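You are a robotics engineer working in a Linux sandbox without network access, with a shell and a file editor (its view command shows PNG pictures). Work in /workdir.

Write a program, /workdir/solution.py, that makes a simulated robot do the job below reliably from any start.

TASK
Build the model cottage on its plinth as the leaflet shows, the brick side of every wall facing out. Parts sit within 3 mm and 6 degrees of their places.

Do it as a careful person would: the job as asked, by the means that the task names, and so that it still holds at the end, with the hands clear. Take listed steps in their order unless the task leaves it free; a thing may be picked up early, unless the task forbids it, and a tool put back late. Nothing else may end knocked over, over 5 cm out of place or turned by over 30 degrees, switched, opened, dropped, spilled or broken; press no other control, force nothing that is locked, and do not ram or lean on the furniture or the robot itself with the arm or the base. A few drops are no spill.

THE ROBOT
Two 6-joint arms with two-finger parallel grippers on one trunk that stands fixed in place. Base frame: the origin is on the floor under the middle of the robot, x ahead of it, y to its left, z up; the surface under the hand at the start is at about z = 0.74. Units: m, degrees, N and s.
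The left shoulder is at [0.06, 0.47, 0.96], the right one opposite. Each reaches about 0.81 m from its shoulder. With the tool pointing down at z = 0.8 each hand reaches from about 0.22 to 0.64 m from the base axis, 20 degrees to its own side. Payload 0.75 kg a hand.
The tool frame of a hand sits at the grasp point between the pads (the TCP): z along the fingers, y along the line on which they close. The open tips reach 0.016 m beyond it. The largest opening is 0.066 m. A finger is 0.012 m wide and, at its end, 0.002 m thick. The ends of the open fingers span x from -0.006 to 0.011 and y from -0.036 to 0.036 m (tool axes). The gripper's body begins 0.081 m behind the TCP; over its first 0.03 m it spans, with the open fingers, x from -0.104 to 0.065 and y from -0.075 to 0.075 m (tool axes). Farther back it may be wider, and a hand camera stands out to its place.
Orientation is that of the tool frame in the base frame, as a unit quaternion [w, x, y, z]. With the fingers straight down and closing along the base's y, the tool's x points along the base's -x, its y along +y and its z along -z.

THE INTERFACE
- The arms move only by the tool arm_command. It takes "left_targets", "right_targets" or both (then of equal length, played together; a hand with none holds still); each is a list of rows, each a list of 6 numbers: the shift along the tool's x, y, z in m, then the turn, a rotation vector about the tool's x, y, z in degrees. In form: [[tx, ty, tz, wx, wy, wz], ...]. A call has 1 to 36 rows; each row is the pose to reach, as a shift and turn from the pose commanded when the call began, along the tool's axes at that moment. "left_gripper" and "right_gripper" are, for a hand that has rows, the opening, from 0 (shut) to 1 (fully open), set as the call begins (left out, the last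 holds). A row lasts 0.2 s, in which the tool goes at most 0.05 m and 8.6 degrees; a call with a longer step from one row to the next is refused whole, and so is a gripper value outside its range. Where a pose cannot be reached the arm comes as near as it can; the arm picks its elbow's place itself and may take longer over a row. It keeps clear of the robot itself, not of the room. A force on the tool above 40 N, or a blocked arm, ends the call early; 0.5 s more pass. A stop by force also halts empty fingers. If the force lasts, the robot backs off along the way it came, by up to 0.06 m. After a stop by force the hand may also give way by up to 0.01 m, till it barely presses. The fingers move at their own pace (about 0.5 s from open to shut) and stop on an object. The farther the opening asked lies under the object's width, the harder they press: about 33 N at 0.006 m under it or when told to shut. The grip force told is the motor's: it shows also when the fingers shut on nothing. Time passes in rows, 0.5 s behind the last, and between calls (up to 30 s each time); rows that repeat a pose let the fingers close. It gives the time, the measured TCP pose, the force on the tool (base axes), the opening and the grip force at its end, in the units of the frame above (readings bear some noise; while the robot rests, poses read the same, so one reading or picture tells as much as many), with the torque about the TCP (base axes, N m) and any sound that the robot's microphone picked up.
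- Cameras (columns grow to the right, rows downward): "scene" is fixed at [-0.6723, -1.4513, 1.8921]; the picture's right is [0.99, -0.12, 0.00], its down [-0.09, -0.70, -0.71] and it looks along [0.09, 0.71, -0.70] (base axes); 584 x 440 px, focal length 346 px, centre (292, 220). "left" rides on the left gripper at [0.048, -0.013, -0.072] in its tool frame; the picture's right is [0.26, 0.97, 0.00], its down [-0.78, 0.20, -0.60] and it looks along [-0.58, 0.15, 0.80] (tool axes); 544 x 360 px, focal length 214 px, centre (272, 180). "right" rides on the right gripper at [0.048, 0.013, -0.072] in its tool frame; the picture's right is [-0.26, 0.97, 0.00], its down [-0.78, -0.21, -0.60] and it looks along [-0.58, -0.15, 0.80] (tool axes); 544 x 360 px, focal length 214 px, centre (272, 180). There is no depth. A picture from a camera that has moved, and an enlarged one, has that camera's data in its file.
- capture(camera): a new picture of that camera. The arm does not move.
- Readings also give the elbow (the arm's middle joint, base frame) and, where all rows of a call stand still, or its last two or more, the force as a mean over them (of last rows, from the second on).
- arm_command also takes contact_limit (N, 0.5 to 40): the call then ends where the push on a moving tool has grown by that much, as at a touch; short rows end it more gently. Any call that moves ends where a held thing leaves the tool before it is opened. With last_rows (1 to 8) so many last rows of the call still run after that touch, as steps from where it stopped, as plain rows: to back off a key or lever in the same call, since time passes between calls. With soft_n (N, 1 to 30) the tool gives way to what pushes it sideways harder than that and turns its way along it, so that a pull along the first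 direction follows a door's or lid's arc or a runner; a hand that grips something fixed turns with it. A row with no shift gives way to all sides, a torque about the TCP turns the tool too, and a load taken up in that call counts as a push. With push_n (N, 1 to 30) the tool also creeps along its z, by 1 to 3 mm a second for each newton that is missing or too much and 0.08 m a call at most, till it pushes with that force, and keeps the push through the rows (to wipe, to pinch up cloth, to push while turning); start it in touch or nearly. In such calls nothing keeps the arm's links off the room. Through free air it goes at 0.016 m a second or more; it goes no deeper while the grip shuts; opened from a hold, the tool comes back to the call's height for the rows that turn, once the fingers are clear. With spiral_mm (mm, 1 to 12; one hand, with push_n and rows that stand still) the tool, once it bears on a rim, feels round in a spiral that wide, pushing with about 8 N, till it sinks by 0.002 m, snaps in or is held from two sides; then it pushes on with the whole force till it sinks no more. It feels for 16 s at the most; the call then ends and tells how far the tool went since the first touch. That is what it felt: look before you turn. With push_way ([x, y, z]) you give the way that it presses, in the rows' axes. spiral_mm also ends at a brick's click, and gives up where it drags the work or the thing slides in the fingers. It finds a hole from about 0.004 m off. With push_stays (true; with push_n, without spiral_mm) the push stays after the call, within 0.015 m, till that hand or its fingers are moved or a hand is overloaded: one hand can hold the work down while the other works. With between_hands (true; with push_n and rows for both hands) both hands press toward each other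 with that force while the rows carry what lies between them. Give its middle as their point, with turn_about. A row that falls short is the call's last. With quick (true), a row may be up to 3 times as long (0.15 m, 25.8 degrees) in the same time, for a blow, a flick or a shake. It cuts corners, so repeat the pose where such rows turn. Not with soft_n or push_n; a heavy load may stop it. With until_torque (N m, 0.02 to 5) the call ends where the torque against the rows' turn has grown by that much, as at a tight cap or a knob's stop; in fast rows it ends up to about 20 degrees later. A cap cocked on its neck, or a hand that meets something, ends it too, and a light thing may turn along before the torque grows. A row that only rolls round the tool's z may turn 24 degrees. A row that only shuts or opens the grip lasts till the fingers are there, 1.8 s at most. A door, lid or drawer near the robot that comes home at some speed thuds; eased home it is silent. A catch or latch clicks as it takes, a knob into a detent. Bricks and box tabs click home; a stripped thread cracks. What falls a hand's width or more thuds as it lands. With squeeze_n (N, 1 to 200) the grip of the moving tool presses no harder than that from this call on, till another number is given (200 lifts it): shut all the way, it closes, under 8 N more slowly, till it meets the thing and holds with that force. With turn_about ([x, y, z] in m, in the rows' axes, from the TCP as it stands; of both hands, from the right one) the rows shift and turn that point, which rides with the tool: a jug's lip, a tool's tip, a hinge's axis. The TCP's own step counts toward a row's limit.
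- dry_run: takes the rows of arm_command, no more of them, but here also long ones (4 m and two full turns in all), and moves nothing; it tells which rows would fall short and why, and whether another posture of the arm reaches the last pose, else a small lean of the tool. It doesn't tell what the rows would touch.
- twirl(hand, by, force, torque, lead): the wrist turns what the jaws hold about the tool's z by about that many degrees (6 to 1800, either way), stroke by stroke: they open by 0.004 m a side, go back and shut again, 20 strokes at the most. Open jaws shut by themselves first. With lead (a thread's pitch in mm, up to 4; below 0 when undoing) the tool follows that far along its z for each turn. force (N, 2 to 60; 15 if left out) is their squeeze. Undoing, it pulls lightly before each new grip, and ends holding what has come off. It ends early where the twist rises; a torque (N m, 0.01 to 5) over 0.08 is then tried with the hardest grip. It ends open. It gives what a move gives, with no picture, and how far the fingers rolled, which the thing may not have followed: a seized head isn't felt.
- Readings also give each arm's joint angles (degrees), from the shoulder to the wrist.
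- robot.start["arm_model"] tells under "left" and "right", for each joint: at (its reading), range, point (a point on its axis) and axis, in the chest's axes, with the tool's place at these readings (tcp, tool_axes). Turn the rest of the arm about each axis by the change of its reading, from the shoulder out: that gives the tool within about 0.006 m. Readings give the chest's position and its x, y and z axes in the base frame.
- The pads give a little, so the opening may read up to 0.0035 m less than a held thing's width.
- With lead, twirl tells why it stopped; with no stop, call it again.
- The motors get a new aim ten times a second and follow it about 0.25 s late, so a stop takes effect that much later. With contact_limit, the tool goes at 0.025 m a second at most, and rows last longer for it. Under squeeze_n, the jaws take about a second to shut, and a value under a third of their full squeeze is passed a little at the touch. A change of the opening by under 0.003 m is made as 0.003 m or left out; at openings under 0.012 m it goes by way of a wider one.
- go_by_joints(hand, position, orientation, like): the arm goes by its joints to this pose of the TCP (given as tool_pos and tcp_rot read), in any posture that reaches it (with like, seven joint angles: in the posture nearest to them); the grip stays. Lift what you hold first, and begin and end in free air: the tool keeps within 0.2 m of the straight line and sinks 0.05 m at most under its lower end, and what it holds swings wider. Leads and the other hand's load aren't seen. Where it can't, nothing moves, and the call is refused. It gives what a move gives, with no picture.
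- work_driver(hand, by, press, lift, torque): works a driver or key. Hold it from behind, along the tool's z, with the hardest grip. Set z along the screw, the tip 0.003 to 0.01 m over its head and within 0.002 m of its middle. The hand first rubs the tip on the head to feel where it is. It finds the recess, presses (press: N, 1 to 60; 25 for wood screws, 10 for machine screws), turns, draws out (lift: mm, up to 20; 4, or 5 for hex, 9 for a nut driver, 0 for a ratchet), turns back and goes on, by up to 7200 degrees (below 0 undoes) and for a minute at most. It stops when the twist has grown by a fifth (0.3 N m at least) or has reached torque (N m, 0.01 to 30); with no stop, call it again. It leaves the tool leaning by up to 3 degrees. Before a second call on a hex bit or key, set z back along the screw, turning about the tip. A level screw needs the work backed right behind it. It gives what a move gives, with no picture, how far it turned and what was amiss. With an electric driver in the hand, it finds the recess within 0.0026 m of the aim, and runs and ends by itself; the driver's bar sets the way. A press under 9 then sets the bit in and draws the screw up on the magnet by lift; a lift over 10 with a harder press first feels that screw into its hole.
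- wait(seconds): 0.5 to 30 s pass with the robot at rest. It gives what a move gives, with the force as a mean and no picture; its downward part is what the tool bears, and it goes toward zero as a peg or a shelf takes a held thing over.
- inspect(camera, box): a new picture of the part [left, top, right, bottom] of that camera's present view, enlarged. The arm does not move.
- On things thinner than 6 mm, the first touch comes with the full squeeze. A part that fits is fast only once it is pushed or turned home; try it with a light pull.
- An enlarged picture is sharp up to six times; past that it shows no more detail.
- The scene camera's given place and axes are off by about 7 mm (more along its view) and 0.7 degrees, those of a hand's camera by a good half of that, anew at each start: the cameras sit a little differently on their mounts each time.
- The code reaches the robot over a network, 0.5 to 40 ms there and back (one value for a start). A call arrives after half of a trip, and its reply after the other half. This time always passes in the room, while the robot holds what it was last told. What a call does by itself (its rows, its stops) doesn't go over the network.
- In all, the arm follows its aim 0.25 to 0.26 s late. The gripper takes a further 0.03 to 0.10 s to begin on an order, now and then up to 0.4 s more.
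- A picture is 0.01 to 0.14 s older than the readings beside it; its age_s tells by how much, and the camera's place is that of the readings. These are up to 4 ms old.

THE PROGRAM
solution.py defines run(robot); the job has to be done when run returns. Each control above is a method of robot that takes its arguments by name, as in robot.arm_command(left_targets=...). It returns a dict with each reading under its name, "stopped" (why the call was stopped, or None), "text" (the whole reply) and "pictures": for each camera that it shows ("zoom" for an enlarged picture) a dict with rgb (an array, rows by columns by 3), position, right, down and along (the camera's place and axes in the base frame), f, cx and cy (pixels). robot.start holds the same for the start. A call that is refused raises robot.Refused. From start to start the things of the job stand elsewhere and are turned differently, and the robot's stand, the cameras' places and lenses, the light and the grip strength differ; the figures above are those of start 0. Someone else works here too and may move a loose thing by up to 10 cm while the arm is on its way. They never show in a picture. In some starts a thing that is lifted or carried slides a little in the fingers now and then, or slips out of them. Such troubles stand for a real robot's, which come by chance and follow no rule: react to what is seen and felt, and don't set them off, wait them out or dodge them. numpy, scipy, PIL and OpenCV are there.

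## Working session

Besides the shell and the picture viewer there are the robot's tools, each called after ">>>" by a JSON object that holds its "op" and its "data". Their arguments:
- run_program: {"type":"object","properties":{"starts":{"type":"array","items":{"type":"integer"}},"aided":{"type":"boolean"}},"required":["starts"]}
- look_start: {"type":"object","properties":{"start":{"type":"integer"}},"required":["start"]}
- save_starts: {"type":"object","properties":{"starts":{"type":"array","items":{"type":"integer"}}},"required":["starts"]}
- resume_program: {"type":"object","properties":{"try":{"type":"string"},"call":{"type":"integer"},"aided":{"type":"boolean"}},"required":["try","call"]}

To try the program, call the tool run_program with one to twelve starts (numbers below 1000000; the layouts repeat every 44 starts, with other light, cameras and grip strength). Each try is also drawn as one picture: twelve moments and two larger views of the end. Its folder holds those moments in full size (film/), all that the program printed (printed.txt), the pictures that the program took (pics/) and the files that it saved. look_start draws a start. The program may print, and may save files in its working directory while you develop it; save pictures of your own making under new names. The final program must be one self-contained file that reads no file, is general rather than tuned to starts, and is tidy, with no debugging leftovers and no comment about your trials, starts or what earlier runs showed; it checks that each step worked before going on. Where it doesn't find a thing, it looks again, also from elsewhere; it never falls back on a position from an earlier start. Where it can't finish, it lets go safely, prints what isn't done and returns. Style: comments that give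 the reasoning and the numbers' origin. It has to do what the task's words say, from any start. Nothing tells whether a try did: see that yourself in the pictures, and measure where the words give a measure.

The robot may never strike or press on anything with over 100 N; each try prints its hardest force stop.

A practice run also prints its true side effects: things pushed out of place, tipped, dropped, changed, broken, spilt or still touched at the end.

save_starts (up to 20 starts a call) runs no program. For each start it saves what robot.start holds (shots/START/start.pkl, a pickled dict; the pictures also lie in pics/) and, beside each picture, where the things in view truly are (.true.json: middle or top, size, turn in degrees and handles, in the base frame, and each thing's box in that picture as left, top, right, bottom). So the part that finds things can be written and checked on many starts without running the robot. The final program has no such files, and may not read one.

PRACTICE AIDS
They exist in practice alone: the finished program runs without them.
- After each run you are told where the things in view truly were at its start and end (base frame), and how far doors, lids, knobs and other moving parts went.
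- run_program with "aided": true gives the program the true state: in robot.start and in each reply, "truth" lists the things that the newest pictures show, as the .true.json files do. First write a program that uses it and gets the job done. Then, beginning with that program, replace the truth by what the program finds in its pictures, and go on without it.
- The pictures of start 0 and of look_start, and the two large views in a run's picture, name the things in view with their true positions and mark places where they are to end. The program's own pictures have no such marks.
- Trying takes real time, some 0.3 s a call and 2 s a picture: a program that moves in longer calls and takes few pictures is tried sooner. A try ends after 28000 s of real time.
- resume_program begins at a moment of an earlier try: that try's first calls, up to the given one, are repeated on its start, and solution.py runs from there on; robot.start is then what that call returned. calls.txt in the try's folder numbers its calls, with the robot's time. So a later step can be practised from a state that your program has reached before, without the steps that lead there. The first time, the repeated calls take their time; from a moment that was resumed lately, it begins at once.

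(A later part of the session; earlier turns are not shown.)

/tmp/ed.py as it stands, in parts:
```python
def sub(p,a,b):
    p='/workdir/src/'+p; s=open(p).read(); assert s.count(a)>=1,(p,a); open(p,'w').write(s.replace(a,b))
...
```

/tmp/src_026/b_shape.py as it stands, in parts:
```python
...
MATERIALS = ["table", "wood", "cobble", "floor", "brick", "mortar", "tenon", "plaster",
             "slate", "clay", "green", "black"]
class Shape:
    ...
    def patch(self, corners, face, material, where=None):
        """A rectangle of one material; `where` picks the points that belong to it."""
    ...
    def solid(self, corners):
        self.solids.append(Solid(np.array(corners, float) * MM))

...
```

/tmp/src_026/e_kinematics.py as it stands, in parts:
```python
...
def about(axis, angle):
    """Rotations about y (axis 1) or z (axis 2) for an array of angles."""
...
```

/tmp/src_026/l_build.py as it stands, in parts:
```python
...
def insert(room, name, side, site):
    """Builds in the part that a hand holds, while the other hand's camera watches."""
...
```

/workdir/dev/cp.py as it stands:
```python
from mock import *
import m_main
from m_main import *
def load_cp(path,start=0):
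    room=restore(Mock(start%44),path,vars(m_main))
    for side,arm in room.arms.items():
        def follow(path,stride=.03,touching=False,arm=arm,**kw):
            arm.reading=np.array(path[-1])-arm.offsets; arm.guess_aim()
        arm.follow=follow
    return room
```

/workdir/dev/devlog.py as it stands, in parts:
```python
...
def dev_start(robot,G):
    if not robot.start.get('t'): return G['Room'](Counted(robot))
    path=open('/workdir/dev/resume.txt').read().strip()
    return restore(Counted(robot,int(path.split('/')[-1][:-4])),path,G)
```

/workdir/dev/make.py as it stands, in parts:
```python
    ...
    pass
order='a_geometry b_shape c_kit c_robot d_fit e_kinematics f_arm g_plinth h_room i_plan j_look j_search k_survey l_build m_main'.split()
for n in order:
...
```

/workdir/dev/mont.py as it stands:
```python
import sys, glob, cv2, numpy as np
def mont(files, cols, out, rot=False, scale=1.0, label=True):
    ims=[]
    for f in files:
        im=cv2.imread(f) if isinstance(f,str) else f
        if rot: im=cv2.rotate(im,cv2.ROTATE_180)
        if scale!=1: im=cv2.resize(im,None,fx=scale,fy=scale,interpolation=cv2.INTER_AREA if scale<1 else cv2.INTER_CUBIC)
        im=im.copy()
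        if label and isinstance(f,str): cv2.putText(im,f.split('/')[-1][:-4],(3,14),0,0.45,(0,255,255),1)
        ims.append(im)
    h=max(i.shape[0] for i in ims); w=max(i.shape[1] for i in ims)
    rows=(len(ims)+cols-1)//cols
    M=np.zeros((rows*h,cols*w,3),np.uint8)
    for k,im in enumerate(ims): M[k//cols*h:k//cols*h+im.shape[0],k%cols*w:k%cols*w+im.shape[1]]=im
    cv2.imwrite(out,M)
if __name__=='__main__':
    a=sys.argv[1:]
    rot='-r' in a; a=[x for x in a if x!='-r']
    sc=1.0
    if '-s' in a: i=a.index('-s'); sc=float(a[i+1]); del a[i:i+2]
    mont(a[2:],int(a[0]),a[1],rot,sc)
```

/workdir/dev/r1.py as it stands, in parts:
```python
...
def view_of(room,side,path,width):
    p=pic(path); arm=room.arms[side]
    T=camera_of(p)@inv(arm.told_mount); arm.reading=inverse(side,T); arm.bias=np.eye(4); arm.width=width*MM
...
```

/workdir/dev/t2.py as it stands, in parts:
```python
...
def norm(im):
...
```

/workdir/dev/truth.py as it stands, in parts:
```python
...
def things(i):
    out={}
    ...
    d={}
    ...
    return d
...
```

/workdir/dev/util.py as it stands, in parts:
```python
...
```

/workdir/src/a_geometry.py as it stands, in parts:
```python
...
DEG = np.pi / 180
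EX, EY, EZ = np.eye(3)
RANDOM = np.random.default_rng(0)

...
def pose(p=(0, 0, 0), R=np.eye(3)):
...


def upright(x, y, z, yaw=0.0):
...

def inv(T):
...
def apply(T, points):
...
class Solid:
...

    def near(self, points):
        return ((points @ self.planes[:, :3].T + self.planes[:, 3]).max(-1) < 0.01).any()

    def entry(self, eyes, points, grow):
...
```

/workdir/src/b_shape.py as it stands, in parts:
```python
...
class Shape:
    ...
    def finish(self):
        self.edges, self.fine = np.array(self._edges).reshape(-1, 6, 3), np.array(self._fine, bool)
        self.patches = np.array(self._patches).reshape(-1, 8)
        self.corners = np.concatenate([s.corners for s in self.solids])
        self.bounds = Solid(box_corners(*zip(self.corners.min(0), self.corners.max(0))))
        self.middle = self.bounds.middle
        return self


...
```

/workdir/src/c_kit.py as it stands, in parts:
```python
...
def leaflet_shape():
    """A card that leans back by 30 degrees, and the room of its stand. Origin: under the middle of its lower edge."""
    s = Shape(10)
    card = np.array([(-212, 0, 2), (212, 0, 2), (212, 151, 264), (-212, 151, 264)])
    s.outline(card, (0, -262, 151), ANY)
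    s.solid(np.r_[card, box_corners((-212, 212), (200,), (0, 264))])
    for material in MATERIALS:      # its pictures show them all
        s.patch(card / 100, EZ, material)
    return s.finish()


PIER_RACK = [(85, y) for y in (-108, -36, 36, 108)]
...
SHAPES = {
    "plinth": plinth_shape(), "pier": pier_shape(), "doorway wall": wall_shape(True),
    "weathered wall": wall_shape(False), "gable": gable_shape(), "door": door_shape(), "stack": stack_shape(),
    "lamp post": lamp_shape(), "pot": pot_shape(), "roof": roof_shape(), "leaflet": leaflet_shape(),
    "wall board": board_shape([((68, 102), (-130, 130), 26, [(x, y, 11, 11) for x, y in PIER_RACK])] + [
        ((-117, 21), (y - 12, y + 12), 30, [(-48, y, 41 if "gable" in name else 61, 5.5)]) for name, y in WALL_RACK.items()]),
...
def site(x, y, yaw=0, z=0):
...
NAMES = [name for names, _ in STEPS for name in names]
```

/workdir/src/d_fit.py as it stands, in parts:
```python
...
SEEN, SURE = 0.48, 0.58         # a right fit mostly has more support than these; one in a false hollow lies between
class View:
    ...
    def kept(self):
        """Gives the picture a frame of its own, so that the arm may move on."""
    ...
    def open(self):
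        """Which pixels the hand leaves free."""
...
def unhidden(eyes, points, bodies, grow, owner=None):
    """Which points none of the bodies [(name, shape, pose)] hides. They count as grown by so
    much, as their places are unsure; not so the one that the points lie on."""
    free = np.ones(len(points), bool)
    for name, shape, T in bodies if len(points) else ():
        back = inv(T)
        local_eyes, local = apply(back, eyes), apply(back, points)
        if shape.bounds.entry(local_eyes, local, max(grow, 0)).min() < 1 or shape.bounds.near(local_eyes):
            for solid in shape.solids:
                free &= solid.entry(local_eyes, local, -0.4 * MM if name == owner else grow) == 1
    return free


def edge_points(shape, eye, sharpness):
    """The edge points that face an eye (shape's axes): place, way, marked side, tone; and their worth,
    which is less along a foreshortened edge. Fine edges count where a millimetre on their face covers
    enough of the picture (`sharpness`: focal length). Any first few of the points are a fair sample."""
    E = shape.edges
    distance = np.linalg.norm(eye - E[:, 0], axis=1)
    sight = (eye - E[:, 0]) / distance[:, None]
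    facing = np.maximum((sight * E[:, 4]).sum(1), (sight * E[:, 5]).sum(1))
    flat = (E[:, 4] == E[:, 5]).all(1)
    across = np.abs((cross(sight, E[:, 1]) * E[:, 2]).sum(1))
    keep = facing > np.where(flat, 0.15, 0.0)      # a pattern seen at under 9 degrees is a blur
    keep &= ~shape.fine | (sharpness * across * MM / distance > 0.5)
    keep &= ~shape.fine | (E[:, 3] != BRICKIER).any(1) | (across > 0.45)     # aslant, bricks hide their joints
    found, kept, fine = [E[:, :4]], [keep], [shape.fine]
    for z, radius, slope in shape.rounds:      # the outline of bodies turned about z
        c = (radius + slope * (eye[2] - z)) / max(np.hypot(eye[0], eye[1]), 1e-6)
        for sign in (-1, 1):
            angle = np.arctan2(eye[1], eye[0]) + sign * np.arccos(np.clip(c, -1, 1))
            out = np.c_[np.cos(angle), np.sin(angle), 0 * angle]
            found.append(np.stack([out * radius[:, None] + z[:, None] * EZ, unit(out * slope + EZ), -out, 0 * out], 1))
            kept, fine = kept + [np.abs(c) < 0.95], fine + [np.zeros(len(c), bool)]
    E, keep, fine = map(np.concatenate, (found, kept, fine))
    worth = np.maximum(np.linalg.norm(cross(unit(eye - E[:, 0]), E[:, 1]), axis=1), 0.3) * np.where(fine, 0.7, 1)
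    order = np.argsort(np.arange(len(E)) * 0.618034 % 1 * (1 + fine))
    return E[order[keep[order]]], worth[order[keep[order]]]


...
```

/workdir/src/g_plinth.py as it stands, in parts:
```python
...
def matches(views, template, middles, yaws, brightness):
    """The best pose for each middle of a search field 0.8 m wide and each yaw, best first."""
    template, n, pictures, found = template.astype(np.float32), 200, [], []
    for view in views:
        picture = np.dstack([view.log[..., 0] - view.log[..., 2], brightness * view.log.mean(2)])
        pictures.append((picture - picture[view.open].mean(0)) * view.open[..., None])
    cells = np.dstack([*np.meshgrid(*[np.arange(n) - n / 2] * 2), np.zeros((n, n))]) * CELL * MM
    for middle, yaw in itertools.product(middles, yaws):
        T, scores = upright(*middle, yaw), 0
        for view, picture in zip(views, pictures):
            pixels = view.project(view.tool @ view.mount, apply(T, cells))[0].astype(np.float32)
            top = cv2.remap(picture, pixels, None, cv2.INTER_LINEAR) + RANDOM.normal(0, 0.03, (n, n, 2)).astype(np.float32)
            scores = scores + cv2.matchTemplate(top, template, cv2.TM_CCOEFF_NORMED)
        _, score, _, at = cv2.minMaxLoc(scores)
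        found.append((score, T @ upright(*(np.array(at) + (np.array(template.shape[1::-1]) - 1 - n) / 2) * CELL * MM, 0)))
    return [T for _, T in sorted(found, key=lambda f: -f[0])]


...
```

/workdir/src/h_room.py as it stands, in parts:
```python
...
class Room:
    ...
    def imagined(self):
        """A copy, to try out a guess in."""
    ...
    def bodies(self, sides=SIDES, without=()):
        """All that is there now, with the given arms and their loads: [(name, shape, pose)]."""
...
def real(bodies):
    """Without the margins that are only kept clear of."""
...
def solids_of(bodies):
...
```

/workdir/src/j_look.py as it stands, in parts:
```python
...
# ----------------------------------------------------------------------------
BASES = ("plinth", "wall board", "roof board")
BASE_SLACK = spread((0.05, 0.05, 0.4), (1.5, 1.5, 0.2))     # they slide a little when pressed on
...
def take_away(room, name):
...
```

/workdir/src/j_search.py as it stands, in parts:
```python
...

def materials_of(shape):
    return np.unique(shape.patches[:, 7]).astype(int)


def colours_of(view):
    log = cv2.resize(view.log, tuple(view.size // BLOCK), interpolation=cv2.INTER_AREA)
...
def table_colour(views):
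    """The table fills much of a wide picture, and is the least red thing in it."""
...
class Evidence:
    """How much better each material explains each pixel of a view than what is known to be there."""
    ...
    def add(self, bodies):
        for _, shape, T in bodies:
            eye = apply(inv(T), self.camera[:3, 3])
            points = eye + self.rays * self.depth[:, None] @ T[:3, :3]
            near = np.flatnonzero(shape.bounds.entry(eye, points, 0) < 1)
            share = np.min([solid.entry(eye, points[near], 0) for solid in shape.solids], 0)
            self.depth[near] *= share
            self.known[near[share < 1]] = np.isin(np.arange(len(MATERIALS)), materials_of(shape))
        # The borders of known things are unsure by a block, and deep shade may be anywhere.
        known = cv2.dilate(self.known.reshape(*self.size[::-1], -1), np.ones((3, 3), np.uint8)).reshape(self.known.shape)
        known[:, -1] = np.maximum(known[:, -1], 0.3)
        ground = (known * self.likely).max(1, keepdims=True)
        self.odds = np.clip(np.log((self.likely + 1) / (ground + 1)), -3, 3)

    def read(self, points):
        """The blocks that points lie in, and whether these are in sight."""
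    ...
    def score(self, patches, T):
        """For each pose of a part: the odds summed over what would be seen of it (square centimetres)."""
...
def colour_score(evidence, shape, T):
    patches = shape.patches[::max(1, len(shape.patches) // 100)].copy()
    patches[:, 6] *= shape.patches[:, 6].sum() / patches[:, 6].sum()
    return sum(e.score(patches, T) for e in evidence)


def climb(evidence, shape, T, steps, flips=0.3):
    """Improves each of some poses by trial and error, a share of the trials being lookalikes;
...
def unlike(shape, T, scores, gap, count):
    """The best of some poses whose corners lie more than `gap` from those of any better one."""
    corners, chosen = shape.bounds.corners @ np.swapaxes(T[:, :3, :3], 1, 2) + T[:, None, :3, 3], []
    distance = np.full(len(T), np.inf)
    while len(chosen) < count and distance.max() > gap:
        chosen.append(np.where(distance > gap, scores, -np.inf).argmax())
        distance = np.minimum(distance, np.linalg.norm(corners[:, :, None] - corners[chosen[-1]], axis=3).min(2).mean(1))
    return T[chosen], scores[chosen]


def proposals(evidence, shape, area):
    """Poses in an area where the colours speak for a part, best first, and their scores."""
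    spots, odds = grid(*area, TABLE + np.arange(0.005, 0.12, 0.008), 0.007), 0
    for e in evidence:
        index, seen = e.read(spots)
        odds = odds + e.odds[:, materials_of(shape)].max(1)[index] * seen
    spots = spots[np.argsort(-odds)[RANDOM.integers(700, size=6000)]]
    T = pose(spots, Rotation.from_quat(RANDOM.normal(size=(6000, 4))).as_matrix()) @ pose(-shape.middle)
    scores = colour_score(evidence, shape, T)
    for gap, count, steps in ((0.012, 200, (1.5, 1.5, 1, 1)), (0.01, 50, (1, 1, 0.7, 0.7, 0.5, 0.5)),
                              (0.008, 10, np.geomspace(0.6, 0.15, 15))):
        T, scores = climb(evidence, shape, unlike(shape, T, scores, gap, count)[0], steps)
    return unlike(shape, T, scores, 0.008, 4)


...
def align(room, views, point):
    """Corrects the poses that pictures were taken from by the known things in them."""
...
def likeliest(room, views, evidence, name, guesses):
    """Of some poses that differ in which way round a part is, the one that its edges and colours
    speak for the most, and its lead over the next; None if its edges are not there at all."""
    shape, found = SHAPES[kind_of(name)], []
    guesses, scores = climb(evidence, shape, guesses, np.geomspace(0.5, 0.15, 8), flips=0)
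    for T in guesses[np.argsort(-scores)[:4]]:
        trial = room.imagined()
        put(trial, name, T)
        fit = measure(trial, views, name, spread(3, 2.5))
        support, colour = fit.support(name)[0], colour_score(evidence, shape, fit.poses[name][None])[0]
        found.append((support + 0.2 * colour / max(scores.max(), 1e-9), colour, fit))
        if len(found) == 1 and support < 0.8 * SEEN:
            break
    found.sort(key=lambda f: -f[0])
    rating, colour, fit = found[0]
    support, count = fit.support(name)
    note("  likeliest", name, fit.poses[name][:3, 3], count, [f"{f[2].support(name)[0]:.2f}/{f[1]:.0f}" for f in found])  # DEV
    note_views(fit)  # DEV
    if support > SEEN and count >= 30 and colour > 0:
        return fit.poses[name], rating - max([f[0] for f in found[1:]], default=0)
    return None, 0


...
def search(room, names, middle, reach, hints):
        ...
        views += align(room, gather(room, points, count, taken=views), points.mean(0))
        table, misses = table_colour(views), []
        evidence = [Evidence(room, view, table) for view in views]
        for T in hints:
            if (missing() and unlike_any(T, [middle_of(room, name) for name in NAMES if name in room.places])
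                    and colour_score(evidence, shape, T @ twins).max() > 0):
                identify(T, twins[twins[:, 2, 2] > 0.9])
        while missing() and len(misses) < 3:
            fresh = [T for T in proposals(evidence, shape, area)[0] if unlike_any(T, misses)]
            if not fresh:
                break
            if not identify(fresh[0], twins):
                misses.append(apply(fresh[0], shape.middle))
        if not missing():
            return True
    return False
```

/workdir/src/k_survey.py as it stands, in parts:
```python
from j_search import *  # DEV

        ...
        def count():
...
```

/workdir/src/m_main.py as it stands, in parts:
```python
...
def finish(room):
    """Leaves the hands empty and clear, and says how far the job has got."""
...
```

```bash
cd /workdir; grep -n -A14 -B30 "does not sit right" runs/028_start19/log.txt | cut -c1-220 | head -90
```

```text
247-[2148  390] plan second gable [('left', array([18.,  0., 90.]), array([ 0.26,  0.  , -0.97])), ('right', array([-18.,   0.,  90.]), array([ 0.97,  0.  , -0.26]))]
248-[2156  391]   fit50 second gable [('l', 0.71, 64)] {'wall bo': 0.62} moved [-0.35 -0.54  0.11  1.28 -0.36  1.27]
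249-[2159  391] close second gable [ 0.13 -0.05  0.04 -0.05 -0.73 -0.42] [ 2.1 -0.8  2.6]
250-[2166  391] lifted second gable 0.0048 [-1.1  0.1 -3.1]
251-[2186  392]   fit51 second gable [('l', 0.75, 39), ('r', 0.75, 76)] {} moved [-1.83  0.38 -0.58 -1.69 -4.11  3.86]
252-[2191  392] close second gable [ 0.01  0.19 -0.02  0.73  1.51  0.85] [-3.4 -5.4 -3.2]
253-[2192  392] both hold [ 5.6 -5.8  3.2] [-2.5 -2.7  0.6]
254-[2196  392] checkpoint 395 holding second gable
255-[2225  395]   fit52 second gable [('r', 0.75, 48), ('l', 0.69, 126)] {'plinth': 0.72, 'pier 3': 0.71, 'pier 4': 0.63, 'stack': 0.67, 'door': 0.79} moved [ 0.22 -0.69 -0.35  0.84 -0.02  0.08]
256-[2225  395]    doubt 0.67 lead 0.67
257-[2236  398]   fit53 second gable [('r', 0.71, 48), ('1', 0.69, 125), ('l', 0.72, 127)] {'plinth': 0.76, 'pier 3': 0.74, 'pier 4': 0.67, 'stack': 0.7, 'door': 0.0} moved [ 0.06 -0.51 -0.35  0.82 -0.18 -0.31]
258-[2236  398]    doubt 0.59 lead 0.68
259-[2236  398] hover second gable lean [-0.24 -0.02 -0.  ] [-0.25  0.17 -0.25 -2.17 -1.3  -6.73]
260-[2242  398]   line up [-0.14 -1.95 -3.12 -0.16 -1.62 -2.83]
261-[2244  398]   line up [-0.17  1.1  -0.79 -0.14  0.82 -0.55]
262-[2247  398]   line up [ 0.17 -0.68 -2.07  0.16 -0.66 -2.19]
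263-[2248  398]   press None 66 [-0.23  0.19 -0.01 -0.21 -0.25 -1.18] [0.3 0.4 1.3]
264-[2250  398]   press None 63 [ 0.04  0.15  0.01  0.22 -0.07  0.49] [-1.3 -1.3  1.7]
265-[2256  399]   fit54 second gable [('r', 0.74, 50), ('l', 0.74, 111)] {'plinth': 0.78, 'pier 3': 0.76, 'pier 4': 0.7, 'stack': 0.74, 'door': 0.82} moved [ 0.17  0.15  0.02 -0.39  0.33  0.55]
266-[2256  399]    doubt 0.73 lead 0.7
267-[2275  403]   fit55 second gable [('r', 0.71, 48), ('1', 0.74, 110), ('l', 0.72, 95)] {'plinth': 0.8, 'pier 3': 0.73, 'pier 4': 0.67, 'stack': 0.72, 'door': 0.76} moved [-0.17  0.01 -0.06 -0.34  0.04  0.39]
268-[2275  403]    doubt 0.54 lead 0.7
269-[2275  403]   entered [-1.35  0.27 -0.35 -1.36  0.44 -0.01]
270-[2283  403]   press 1 43 [-0.1   0.05  0.   -0.8  -0.61 -0.25] [-0.1  0.2  1.6]
271-[2286  403]   press 1 21 [-0.02 -0.36  0.08 -0.03  0.22  1.14] [-2.2 -3.5  1.9]
272-[2289  403]   press 1 0 [ 0.1  -0.39 -0.04  0.5   0.09  2.46] [-1.  -3.1  3.4]
273-[2289  403] seat 0.0 [ 0.1  -0.39 -0.04  0.5   0.09  1.96] [-1.  -3.1  3.4]
274-[2299  406]   fit56 second gable [('r', 0.87, 44), ('l', 0.78, 40)] {'plinth': 0.82, 'stack': 0.72, 'pier 4': 0.62, 'pier 3': 0.71} moved [-0.43 -0.11  0.47 -1.5  -0.73 -0.52]
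275-[2299  406]    doubt 0.47 lead 0.73
276-[2299  406] judge second gable False [-0.43 -0.11  0.72 -2.07 -1.41 -0.52]
277:[2299  406] TROUBLE the second gable does not sit right
278-[2299  406] checkpoint 421 trouble
279-[2352  413]   fit57 plinth [('1', 0.76, 250), ('1', 0.79, 250), ('1', 0.71, 250), ('1', 0.68, 250)] {'door': 0.77, 'stack': 0.68, 'pier 1': 0.66, 'pier 2': 0.7, 'pier 3': 0.66, 'pier 4': 0.65, 'first g': 0.74, 'secon
280-[2355  414]   fit58 door [('1', 0.75, 61), ('1', 0.79, 165), ('1', 0.75, 83), ('1', 0.79, 62)] {'plinth': 0.74} moved [ 0.12 -0.17  0.33 -0.11  0.19 -0.23]
281-[2355  414] judge door True [ 0.11 -0.17  0.36 -0.08  0.12 -0.19]
282-[2357  415]   fit59 stack [('1', 0.66, 250), ('1', 0.69, 250), ('1', 0.68, 162), ('1', 0.69, 164)] {'plinth': 0.74} moved [ 0.06  0.09 -1.62 -0.53  0.17  0.44]
283-[2357  415] judge stack True [ 0.06  0.09 -1.61 -0.54  0.18  0.45]
284-[2358  416]   fit60 pier 1 [('1', 0.62, 58), ('1', 0.65, 97), ('1', 0.66, 87), ('1', 0.68, 130)] {'plinth': 0.73} moved [-0.47  0.25  1.14 -0.93 -0.14  0.17]
285-[2358  416] judge pier 1 True [-0.48  0.24  1.16 -0.96 -0.07  0.19]
286-[2359  417]   fit61 pier 2 [('1', 0.61, 83), ('1', 0.68, 212), ('1', 0.79, 100), ('1', 0.71, 71)] {'plinth': 0.74} moved [-0.08 -0.1  -0.04 -0.51  0.58  0.38]
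287-[2359  417] judge pier 2 True [-0.09 -0.1  -0.01 -0.58  0.56  0.41]
288-[2366  420]   fit62 pier 3 [('1', 0.71, 130), ('1', 0.66, 74), ('1', 0.8, 61), ('1', 0.58, 112)] {'plinth': 0.74} moved [-0.02 -0.13  0.23 -0.12 -0.35  0.43]
289-[2366  420] judge pier 3 True [-0.02 -0.13  0.26 -0.09 -0.25  0.48]
290-[2370  422]   fit63 pier 4 [('1', 0.65, 145), ('1', 0.71, 96), ('1', 0.79, 66), ('1', 0.58, 106)] {'plinth': 0.74} moved [ 0.67  0.11  0.5  -0.4   0.38 -0.05]
291-[2370  422] judge pier 4 True [ 0.67  0.1   0.51 -0.42  0.35 -0.03]
```

```bash
cd /workdir; sed -n 60,116p runs/028_start4/calls.txt | cut -c1-150; ls runs/028_start4/pics | sed -n 30,110p | tr '\n' ' '; cat runs/028_start4/pics/069_zoom.json | head -40; cat dev/mock.py | head -60
```

```text
60 181.5 s arm_command
61 185.1 s arm_command
62 188.5 s arm_command
63 188.5 s inspect
64 192.5 s arm_command
65 192.5 s inspect
66 197.9 s arm_command
67 197.9 s inspect
68 200.9 s arm_command
69 204.5 s arm_command
70 204.5 s inspect
71 207.1 s arm_command
72 207.1 s inspect
73 214.9 s arm_command
74 217.5 s arm_command
75 217.5 s inspect
76 239.5 s arm_command
77 243.2 s arm_command
78 243.3 s inspect
79 250.1 s arm_command
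80 250.2 s inspect
81 254.4 s arm_command
82 258.7 s arm_command
83 258.7 s inspect
84 288.8 s arm_command
85 292.5 s arm_command
86 292.6 s inspect
87 296.9 s arm_command
88 297.0 s inspect
89 301.7 s arm_command
90 306.1 s arm_command
91 306.1 s inspect
92 339.2 s arm_command
93 344.7 s arm_command
94 344.7 s inspect
95 351.6 s arm_command
96 351.6 s inspect
97 355.2 s arm_command
98 358.7 s arm_command
99 358.8 s inspect
100 387.0 s arm_command
101 389.6 s arm_command
102 389.6 s inspect
103 391.8 s arm_command
104 391.8 s inspect
105 395.4 s arm_command
106 400.6 s arm_command
107 400.6 s inspect
108 409.9 s arm_command
109 412.6 s arm_command
110 412.7 s inspect
111 417.2 s arm_command
112 417.3 s inspect
113 419.9 s arm_command
114 419.9 s inspect
115 433.3 s arm_command
116 436.9 s arm_command
037_zoom.png 039_zoom.json 039_zoom.png 042_zoom.json 042_zoom.png 044_zoom.json 044_zoom.png 047_zoom.json 047_zoom.png 051_zoom.json 051_zoom.png 055_zoom.json 055_zoom.png 057_zoom.json 057_zoom.png 062_zoom.json 062_zoom.png 066_zoom.json 066_zoom.png 069_zoom.json 069_zoom.png 073_zoom.json 073_zoom.png 075_zoom.json 075_zoom.png 079_zoom.json 079_zoom.png 084_zoom.json 084_zoom.png 087_zoom.json 087_zoom.png 089_zoom.json 089_zoom.png 093_zoom.json 093_zoom.png 095_zoom.json 095_zoom.png 099_zoom.json 099_zoom.png 103_zoom.json 103_zoom.png 105_zoom.json 105_zoom.png 109_zoom.json 109_zoom.png 113_zoom.json 113_zoom.png 115_zoom.json 115_zoom.png 119_zoom.json 119_zoom.png 123_zoom.json 123_zoom.png 125_zoom.json 125_zoom.png 129_zoom.json 129_zoom.png 133_zoom.json 133_zoom.png 135_zoom.json 135_zoom.png 138_zoom.json 138_zoom.png 142_zoom.json 142_zoom.png 144_zoom.json 144_zoom.png 146_zoom.json 146_zoom.png 150_zoom.json 150_zoom.png 157_zoom.json 157_zoom.png 158_zoom.json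 158_zoom.png 165_zoom.json 165_zoom.png 166_zoom.json 166_zoom.png 169_zoom.json 169_zoom.png {"position": [0.5606, -0.3386, 1.0669], "right": [0.5681, -0.6913, -0.4465], "down": [-0.5167, -0.7219, 0.4602], "along": [-0.6405, -0.0308, -0.7674], "f": 277.6, "cx": 190.9, "cy": 233.7, "age_s": 0.043}"""a robot without physics or pictures, for trying the planning offline"""
from world import *
class Refused(Exception): pass
class Mock:
    Refused=Refused
    def __init__(s,i):
        s.start=pickle.load(open(f'/workdir/shots/{i}/start.pkl','rb')); s.calls=0; s.rows=0
def mock_room(i):
    room=Room(Mock(i)); P,S=true_places(i); room.places.update(P); room.shapes.update(S)
    for side,arm in room.arms.items():
        def follow(path,stride=.03,touching=False,arm=arm,**kw):
            arm.robot.rows+=len(arm.aims(path,stride)); arm.robot.calls+=1; arm.reading=np.array(path[-1]); arm.guess_aim()
        arm.follow=follow
    return room
```

```bash
cd /workdir; ls runs/028_start4/pics/*_zoom.png | sed -n 26,31p; python dev/mont.py 3 /tmp/a.jpg $(ls runs/028_start4/pics/*_zoom.png | sed -n 26,31p); for f in $(ls runs/028_start4/pics/*_zoom.json | sed -n 26,31p); do cut -c1-60 $f; echo; done
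```

```text
runs/028_start4/pics/084_zoom.png
runs/028_start4/pics/087_zoom.png
runs/028_start4/pics/089_zoom.png
runs/028_start4/pics/093_zoom.png
runs/028_start4/pics/095_zoom.png
runs/028_start4/pics/099_zoom.png
{"position": [0.4015, 0.2099, 1.1322], "right": [-0.7006, 0.

{"position": [0.3747, 0.4229, 1.079], "right": [-0.5703, -0.

{"position": [0.0927, 0.2406, 1.0988], "right": [-0.1695, 0.

{"position": [0.3, -0.134, 1.0722], "right": [0.8441, 0.1774

{"position": [0.4957, -0.0108, 1.0865], "right": [0.9379, -0

{"position": [0.3066, 0.0664, 1.0776], "right": [0.4336, -0.
```

View /tmp/a.jpg

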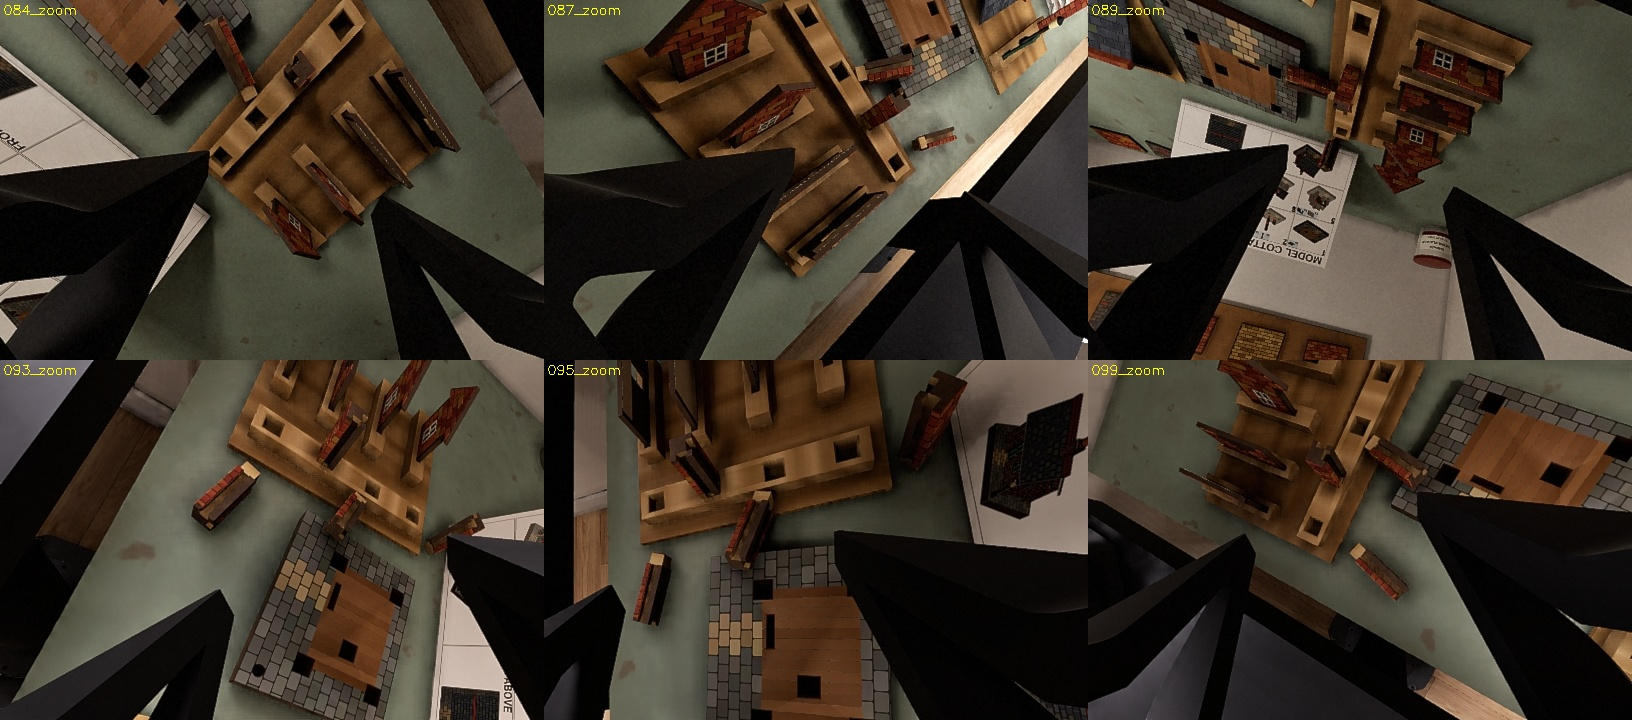

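```bash
cd /workdir; cat > dev/s1.py <<'E'
from r1 import *
import time
room=load_cp('/workdir/runs/028_start4/cp/114.pkl',4)
ph=room.places['pier 4']; take_away(room,'pier 4')
views=[view_of(room,s,f'/workdir/runs/028_start4/pics/{k:03d}_zoom',66).kept() for s,k in zip(['left']*3+['right']*3,(84,87,89,93,95,99))]
views=align(room,views,np.array([.4,.2,.77]))
table=table_colour(views); ev=[Evidence(room,v,table) for v in views]
shape=SHAPES['pier']
true=upright(.577,.186,.74+.015,0)
tw=true@pose(R=about(2,np.arange(24)*15*DEG))
print('true',[np.round(e.score(shape.patches,tw).max()) for e in ev],'phantom',[np.round(e.score(shape.patches,ph[None])[0]) for e in ev])
mid=np.mean([room.places["wall board"] @ site(x, y, 0, 26) for x, y in PIER_RACK],0)[:3,3]; print(mid)
area=mid[:2,None]+[-.22,.22]
for k in range(4):
    t=time.process_time(); T,s=proposals(ev,shape,area); print([(np.round(apply(t_,shape.middle),3),round(x)) for t_,x in zip(T,s)],round(time.process_time()-t,1))
ims=[]
for e in ev:
    o=e.odds[:,MATERIALS.index('brick')].reshape(e.size[::-1]); ims.append(cv2.resize(cv2.applyColorMap(((o+3)/6*255).astype(np.uint8),cv2.COLORMAP_JET),(544,360)))
from mont import mont
mont(ims,3,'/tmp/a.jpg')
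E
cd dev; OMP_NUM_THREADS=1 python s1.py
```

```text
true [0.0, 0.0, -19.0, 5.0, 14.0, 0.0] phantom [2.0, -0.0, 0.0, 0.0, 2.0, 0.0]
[0.41 0.2  0.77]
[(array([0.36, 0.36, 0.76]), 21), (array([0.36, 0.31, 0.75]), 16), (array([0.57, 0.18, 0.79]), 8), (array([0.37, 0.37, 0.75]), 5)] 9.7
[(array([0.36, 0.34, 0.76]), 20), (array([0.37, 0.36, 0.76]), 19), (array([0.36, 0.33, 0.75]), 18), (array([0.57, 0.18, 0.78]), 12)] 9.3
[(array([0.36, 0.34, 0.76]), 21), (array([0.36, 0.32, 0.75]), 16), (array([0.58, 0.18, 0.78]), 11), (array([0.58, 0.18, 0.79]), 3)] 9.3
[(array([0.36, 0.36, 0.76]), 18), (array([0.37, 0.35, 0.76]), 16), (array([0.57, 0.18, 0.78]), 13), (array([0.37, 0.33, 0.76]), 10)] 9.7
```

View /tmp/a.jpg

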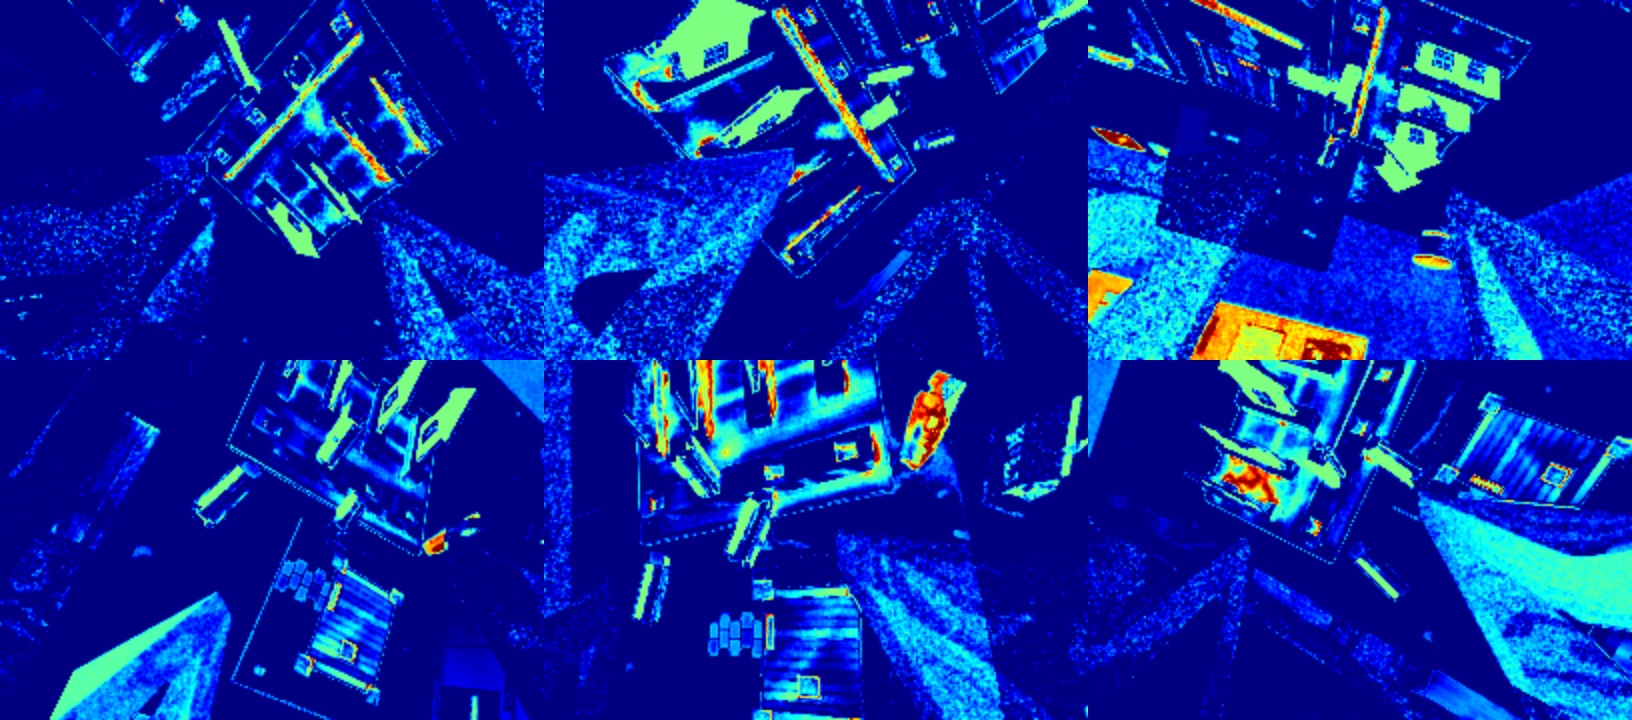

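```bash
cd /workdir; cat > /tmp/e.py <<'E'
import sys; sys.path.insert(0,'/workdir/dev')
from ed import *
sub('a_geometry','''    def near(self, points):
        return ((points @ self.planes[:, :3].T + self.planes[:, 3]).max(-1) < 0.01).any()
''','''    def outside(self, points):
        """About how far points are outside the body; below zero within it."""
        return (points @ self.planes[:, :3].T + self.planes[:, 3]).max(-1)
''')
sub('d_fit','shape.bounds.near(local_eyes)','shape.bounds.outside(local_eyes).min() < 0.01')
sub('b_shape','''        self.corners = np.concatenate([s.corners for s in self.solids])
''','''        self.shows = 1.0 * np.isin(np.arange(len(MATERIALS)), self.patches[:, 7])     # the odds of each material on it
        self.corners = np.concatenate([s.corners for s in self.solids])
''')
sub('c_kit','''    for material in MATERIALS:      # its pictures show them all
        s.patch(card / 100, EZ, material)
    return s.finish()
''','''    # It is white, which looks like table or cobbles; its pictures show all the rest.
    s.finish().shows = np.where(np.isin(MATERIALS, ("table", "cobble")), 1, 0.1)
    return s
''')
sub('j_search','''def materials_of(shape):
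    return np.unique(shape.patches[:, 7]).astype(int)


''','')
sub('j_search','np.isin(np.arange(len(MATERIALS)), materials_of(shape))','shape.shows')
sub('j_search','e.odds[:, materials_of(shape)]','e.odds[:, shape.shows > 0]')
sub('j_search','''def proposals(evidence, shape, area):''','''def buried(room, shape, T):
    """For each pose, whether a part would lie too far within other things. Shaded wood looks like brick, so
    such poses can score well. A wall in its rack has 28 % of its faces in the slot."""
    points = shape.patches[::len(shape.patches) // 30, :3] @ np.swapaxes(T[:, :3, :3], 1, 2) + T[:, None, :3, 3]
    inside = [solid.outside(apply(inv(P), points)) < 0 for solid, P in solids_of(real(room.bodies(())))]
    return np.any(inside, 0).mean(1) > 0.4


def proposals(room, evidence, shape, area):''')
sub('j_search','''        T, scores = climb(evidence, shape, unlike(shape, T, scores, gap, count)[0], steps)
    return unlike(shape, T, scores, 0.008, 4)
''','''        T, scores = climb(evidence, shape, unlike(shape, T, scores - 1e3 * buried(room, shape, T), gap, count), steps)
    return unlike(shape, T, scores - 1e3 * buried(room, shape, T), 0.008, 4)
''')
sub('j_search','return T[chosen], scores[chosen]','return T[chosen]')
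sub('j_search','best first, and their scores."""','best first."""')
sub('j_search','proposals(evidence, shape, area)[0]','proposals(room, evidence, shape, area)')
sub('j_search','if support > SEEN and count >= 30 and colour > 0:','if support > SEEN and count >= 30 and colour > 0 and not buried(room, shape, fit.poses[name][None])[0]:')
E
cat dev/ed.py; python /tmp/e.py; cd dev; sed -i 's/T,s=proposals(ev,shape,area)/T=proposals(room,ev,shape,area); s=colour_score(ev,shape,T)/' s1.py; cat >> s1.py <<'E'
print({n:len(SHAPES[n].patches) for n in SHAPES})
for n in room.places:
    if n in NAMES:
        r=room.imagined(); T=r.places[n]; take_away(r,n); sh=room.shapes[n]
        points = sh.patches[::len(sh.patches) // 30, :3] @ T[:3, :3].T + T[:3, 3]
        print(n,np.any([solid.outside(apply(inv(P), points)) < 0 for solid, P in solids_of(real(r.bodies(())))],0).mean())
E
OMP_NUM_THREADS=1 python s1.py
```

```text
def sub(p,a,b):
    p='/workdir/src/'+p; s=open(p).read(); assert s.count(a)>=1,(p,a); open(p,'w').write(s.replace(a,b))
def cut(p,a,b,new):
    p='/workdir/src/'+p; s=open(p).read(); i=s.index(a); j=s.index(b,i) if b else len(s); open(p,'w').write(s[:i]+new+s[j:])
true [0.0, 0.0, -19.0, 5.0, 14.0, 0.0] phantom [2.0, -0.0, 0.0, 0.0, 2.0, 0.0]
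[0.41 0.2  0.77]Traceback (most recent call last):
  File "/tmp/e.py", line 3, in <module>
    sub('a_geometry','''    def near(self, points):
    ~~~^^^^^^^^^^^^^^^^^^^^^^^^^^^^^^^^^^^^^^^^^^^^
            return ((points @ self.planes[:, :3].T + self.planes[:, 3]).max(-1) < 0.01).any()
            ^^^^^^^^^^^^^^^^^^^^^^^^^^^^^^^^^^^^^^^^^^^^^^^^^^^^^^^^^^^^^^^^^^^^^^^^^^^^^^^^^
    ...<2 lines>...
            return (points @ self.planes[:, :3].T + self.planes[:, 3]).max(-1)
            ^^^^^^^^^^^^^^^^^^^^^^^^^^^^^^^^^^^^^^^^^^^^^^^^^^^^^^^^^^^^^^^^^^
    ''')
    ^^^^
  File "/workdir/dev/ed.py", line 2, in sub
    p='/workdir/src/'+p; s=open(p).read(); assert s.count(a)>=1,(p,a); open(p,'w').write(s.replace(a,b))
                           ~~~~^^^
FileNotFoundError: [Errno 2] No such file or directory: '/workdir/src/a_geometry'
Traceback (most recent call last):
  File "/workdir/dev/s1.py", line 15, in <module>
    t=time.process_time(); T=proposals(room,ev,shape,area); s=colour_score(ev,shape,T); print([(np.round(apply(t_,shape.middle),3),round(x)) for t_,x in zip(T,s)],round(time.process_time()-t,1))
                             ~~~~~~~~~^^^^^^^^^^^^^^^^^^^^
TypeError: proposals() takes 3 positional arguments but 4 were given
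```

```bash
cd /workdir; cat > dev/ed.py <<'E'
def path(p): return '/workdir/src/'+(p if '.' in p else p+'.py')
def sub(p,a,b):
    p=path(p); s=open(p).read(); assert s.count(a)>=1,(p,a); open(p,'w').write(s.replace(a,b))
def cut(p,a,b,new):
    p=path(p); s=open(p).read(); i=s.index(a); j=s.index(b,i) if b else len(s); open(p,'w').write(s[:i]+new+s[j:])
E
python /tmp/e.py; cd dev; OMP_NUM_THREADS=1 python s1.py
```

```text
true [0.0, 0.0, -0.0, 8.0, 18.0, 0.0] phantom [2.0, -0.0, 0.0, 0.0, 2.0, 0.0]
[0.41 0.2  0.77]
[(array([0.58, 0.18, 0.79]), 43), (array([0.57, 0.18, 0.79]), 35), (array([0.57, 0.18, 0.79]), 25)] 10.7
[(array([0.58, 0.18, 0.78]), 44), (array([0.57, 0.18, 0.79]), 35), (array([0.58, 0.18, 0.79]), 27), (array([0.58, 0.18, 0.79]), 26)] 10.9
[(array([0.58, 0.18, 0.78]), 38), (array([0.57, 0.18, 0.79]), 35), (array([0.57, 0.17, 0.79]), 20), (array([0.57, 0.17, 0.81]), 17)] 11.4
[(array([0.58, 0.18, 0.79]), 39), (array([0.57, 0.18, 0.79]), 36), (array([0.57, 0.17, 0.79]), 28), (array([0.58, 0.18, 0.79]), 18)] 11.6
{'plinth': 229, 'pier': 196, 'doorway wall': 206, 'weathered wall': 235, 'gable': 216, 'door': 194, 'stack': 297, 'lamp post': 144, 'pot': 112, 'roof': 546, 'leaflet': 0, 'wall board': 520, 'roof board': 400}
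doorway wall 0.5142857142857142
weathered wall 0.17647058823529413
first gable 0.1935483870967742
second gable 0.1935483870967742
door 0.18181818181818182
stack 0.09090909090909091
lamp post 0.16666666666666666
pot 0.0
roof 0.0
pier 1 0.18181818181818182
pier 2 0.0
pier 3 0.0
```

```bash
cd /workdir; cat > /tmp/e.py <<'E'
import sys; sys.path.insert(0,'/workdir/dev')
from ed import *
sub('b_shape','''        self.patches = np.array(self._patches).reshape(-1, 8)
''','''        order = np.argsort(np.arange(len(self._patches)) * GOLDEN % 1)      # any first few are a fair sample
        self.patches = np.array(self._patches).reshape(-1, 8)[order]
''')
sub('a_geometry','RANDOM = np','GOLDEN = (5 ** 0.5 - 1) / 2\nRANDOM = np')
sub('d_fit','0.618034','GOLDEN')
sub('j_search','shape.patches[::max(1, len(shape.patches) // 100)].copy()','shape.patches[:100].copy()')
sub('j_search','''    points = shape.patches[::len(shape.patches) // 30, :3] @ np.swapaxes(T[:, :3, :3], 1, 2) + T[:, None, :3, 3]
    inside = [solid.outside(apply(inv(P), points)) < 0 for solid, P in solids_of(real(room.bodies(())))]
    return np.any(inside, 0).mean(1) > 0.4
''','''    points = shape.patches[:40, :3] @ np.swapaxes(T[:, :3, :3], 1, 2) + T[:, None, :3, 3]
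    inside = np.zeros(points.shape[:2], bool)
    for solid, P in solids_of(real(room.bodies(()))):
        near = np.linalg.norm(T[:, :3, 3] - apply(P, solid.middle), axis=1) < solid.radius + 2 * shape.bounds.radius
        inside[near] |= solid.outside(apply(inv(P), points[near])) < 0
    return inside.mean(1) > 0.45
''')
E
python /tmp/e.py; cd dev; sed -i 's/sh.patches\[::len(sh.patches) \/\/ 30, :3\]/sh.patches[:40,:3]/' s1.py; sed -i 's/range(4):/range(2):/' s1.py; OMP_NUM_THREADS=1 python -m cProfile -s tottime s1.py | head -45
```

```text
true [0.0, 0.0, -0.0, 8.0, 18.0, 0.0] phantom [2.0, -0.0, 0.0, 0.0, 2.0, 0.0]
[0.41 0.2  0.77]
[(array([0.58, 0.18, 0.79]), 42), (array([0.58, 0.18, 0.79]), 33), (array([0.58, 0.17, 0.79]), 28), (array([0.58, 0.18, 0.8 ]), 28)] 7.9
[(array([0.58, 0.18, 0.79]), 49), (array([0.57, 0.18, 0.79]), 41), (array([0.58, 0.18, 0.79]), 31), (array([0.57, 0.18, 0.8 ]), 30)] 8.2
{'plinth': 229, 'pier': 196, 'doorway wall': 206, 'weathered wall': 235, 'gable': 216, 'door': 194, 'stack': 297, 'lamp post': 144, 'pot': 112, 'roof': 546, 'leaflet': 0, 'wall board': 520, 'roof board': 400}
doorway wall 0.225
weathered wall 0.25
first gable 0.2
second gable 0.2
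door 0.225
stack 0.075
lamp post 0.2
pot 0.0
roof 0.0
pier 1 0.175
pier 2 0.0
pier 3 0.0
         2647944 function calls (2623699 primitive calls) in 32.671 seconds

   Ordered by: internal time

   ncalls  tottime  percall  cumtime  percall filename:lineno(function)
   130411    9.333    0.000    9.333    0.000 {method 'reduce' of 'numpy.ufunc' objects}
        8    2.946    0.368    9.507    1.188 j_search.py:101(unlike)
    14728    2.488    0.000    4.750    0.000 a_geometry.py:134(entry)
      336    2.279    0.007    6.468    0.019 j_search.py:63(score)
     6285    1.845    0.000    1.845    0.000 d_fit.py:33(project)
    18949    1.292    0.000    4.997    0.000 _linalg.py:2623(norm)
        2    1.283    0.641    3.247    1.624 d_fit.py:245(leaps)
      348    0.718    0.002    3.569    0.010 j_search.py:56(read)
        6    0.479    0.080    3.296    0.549 j_search.py:29(__init__)
        6    0.458    0.076    2.623    0.437 j_search.py:42(add)
    20303    0.398    0.000    0.404    0.000 a_geometry.py:66(apply)
      732    0.355    0.000    0.951    0.001 d_fit.py:38(inside)
     3096    0.354    0.000    0.354    0.000 d_fit.py:275(<genexpr>)
     2887    0.354    0.000    0.760    0.000 d_fit.py:143(best_edges)
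       30    0.353    0.012    0.356    0.012 _linalg.py:382(solve)
       12    0.338    0.028    2.534    0.211 d_fit.py:230(settle)
      860    0.317    0.000    1.162    0.001 d_fit.py:122(measure)
     6236    0.309    0.000    0.787    0.000 a_geometry.py:130(outside)
    16122    0.278    0.000    0.303    0.000 _methods.py:98(_clip)
    11072    0.251    0.000    0.336    0.000 _index_tricks_impl.py:344(__getitem__)
     2580    0.248    0.000    0.248    0.000 {remap}
     9926    0.181    0.000    0.181    0.000 {method 'astype' of 'numpy.ndarray' objects}
        8    0.161    0.020    1.108    0.139 j_search.py:111(buried)
```

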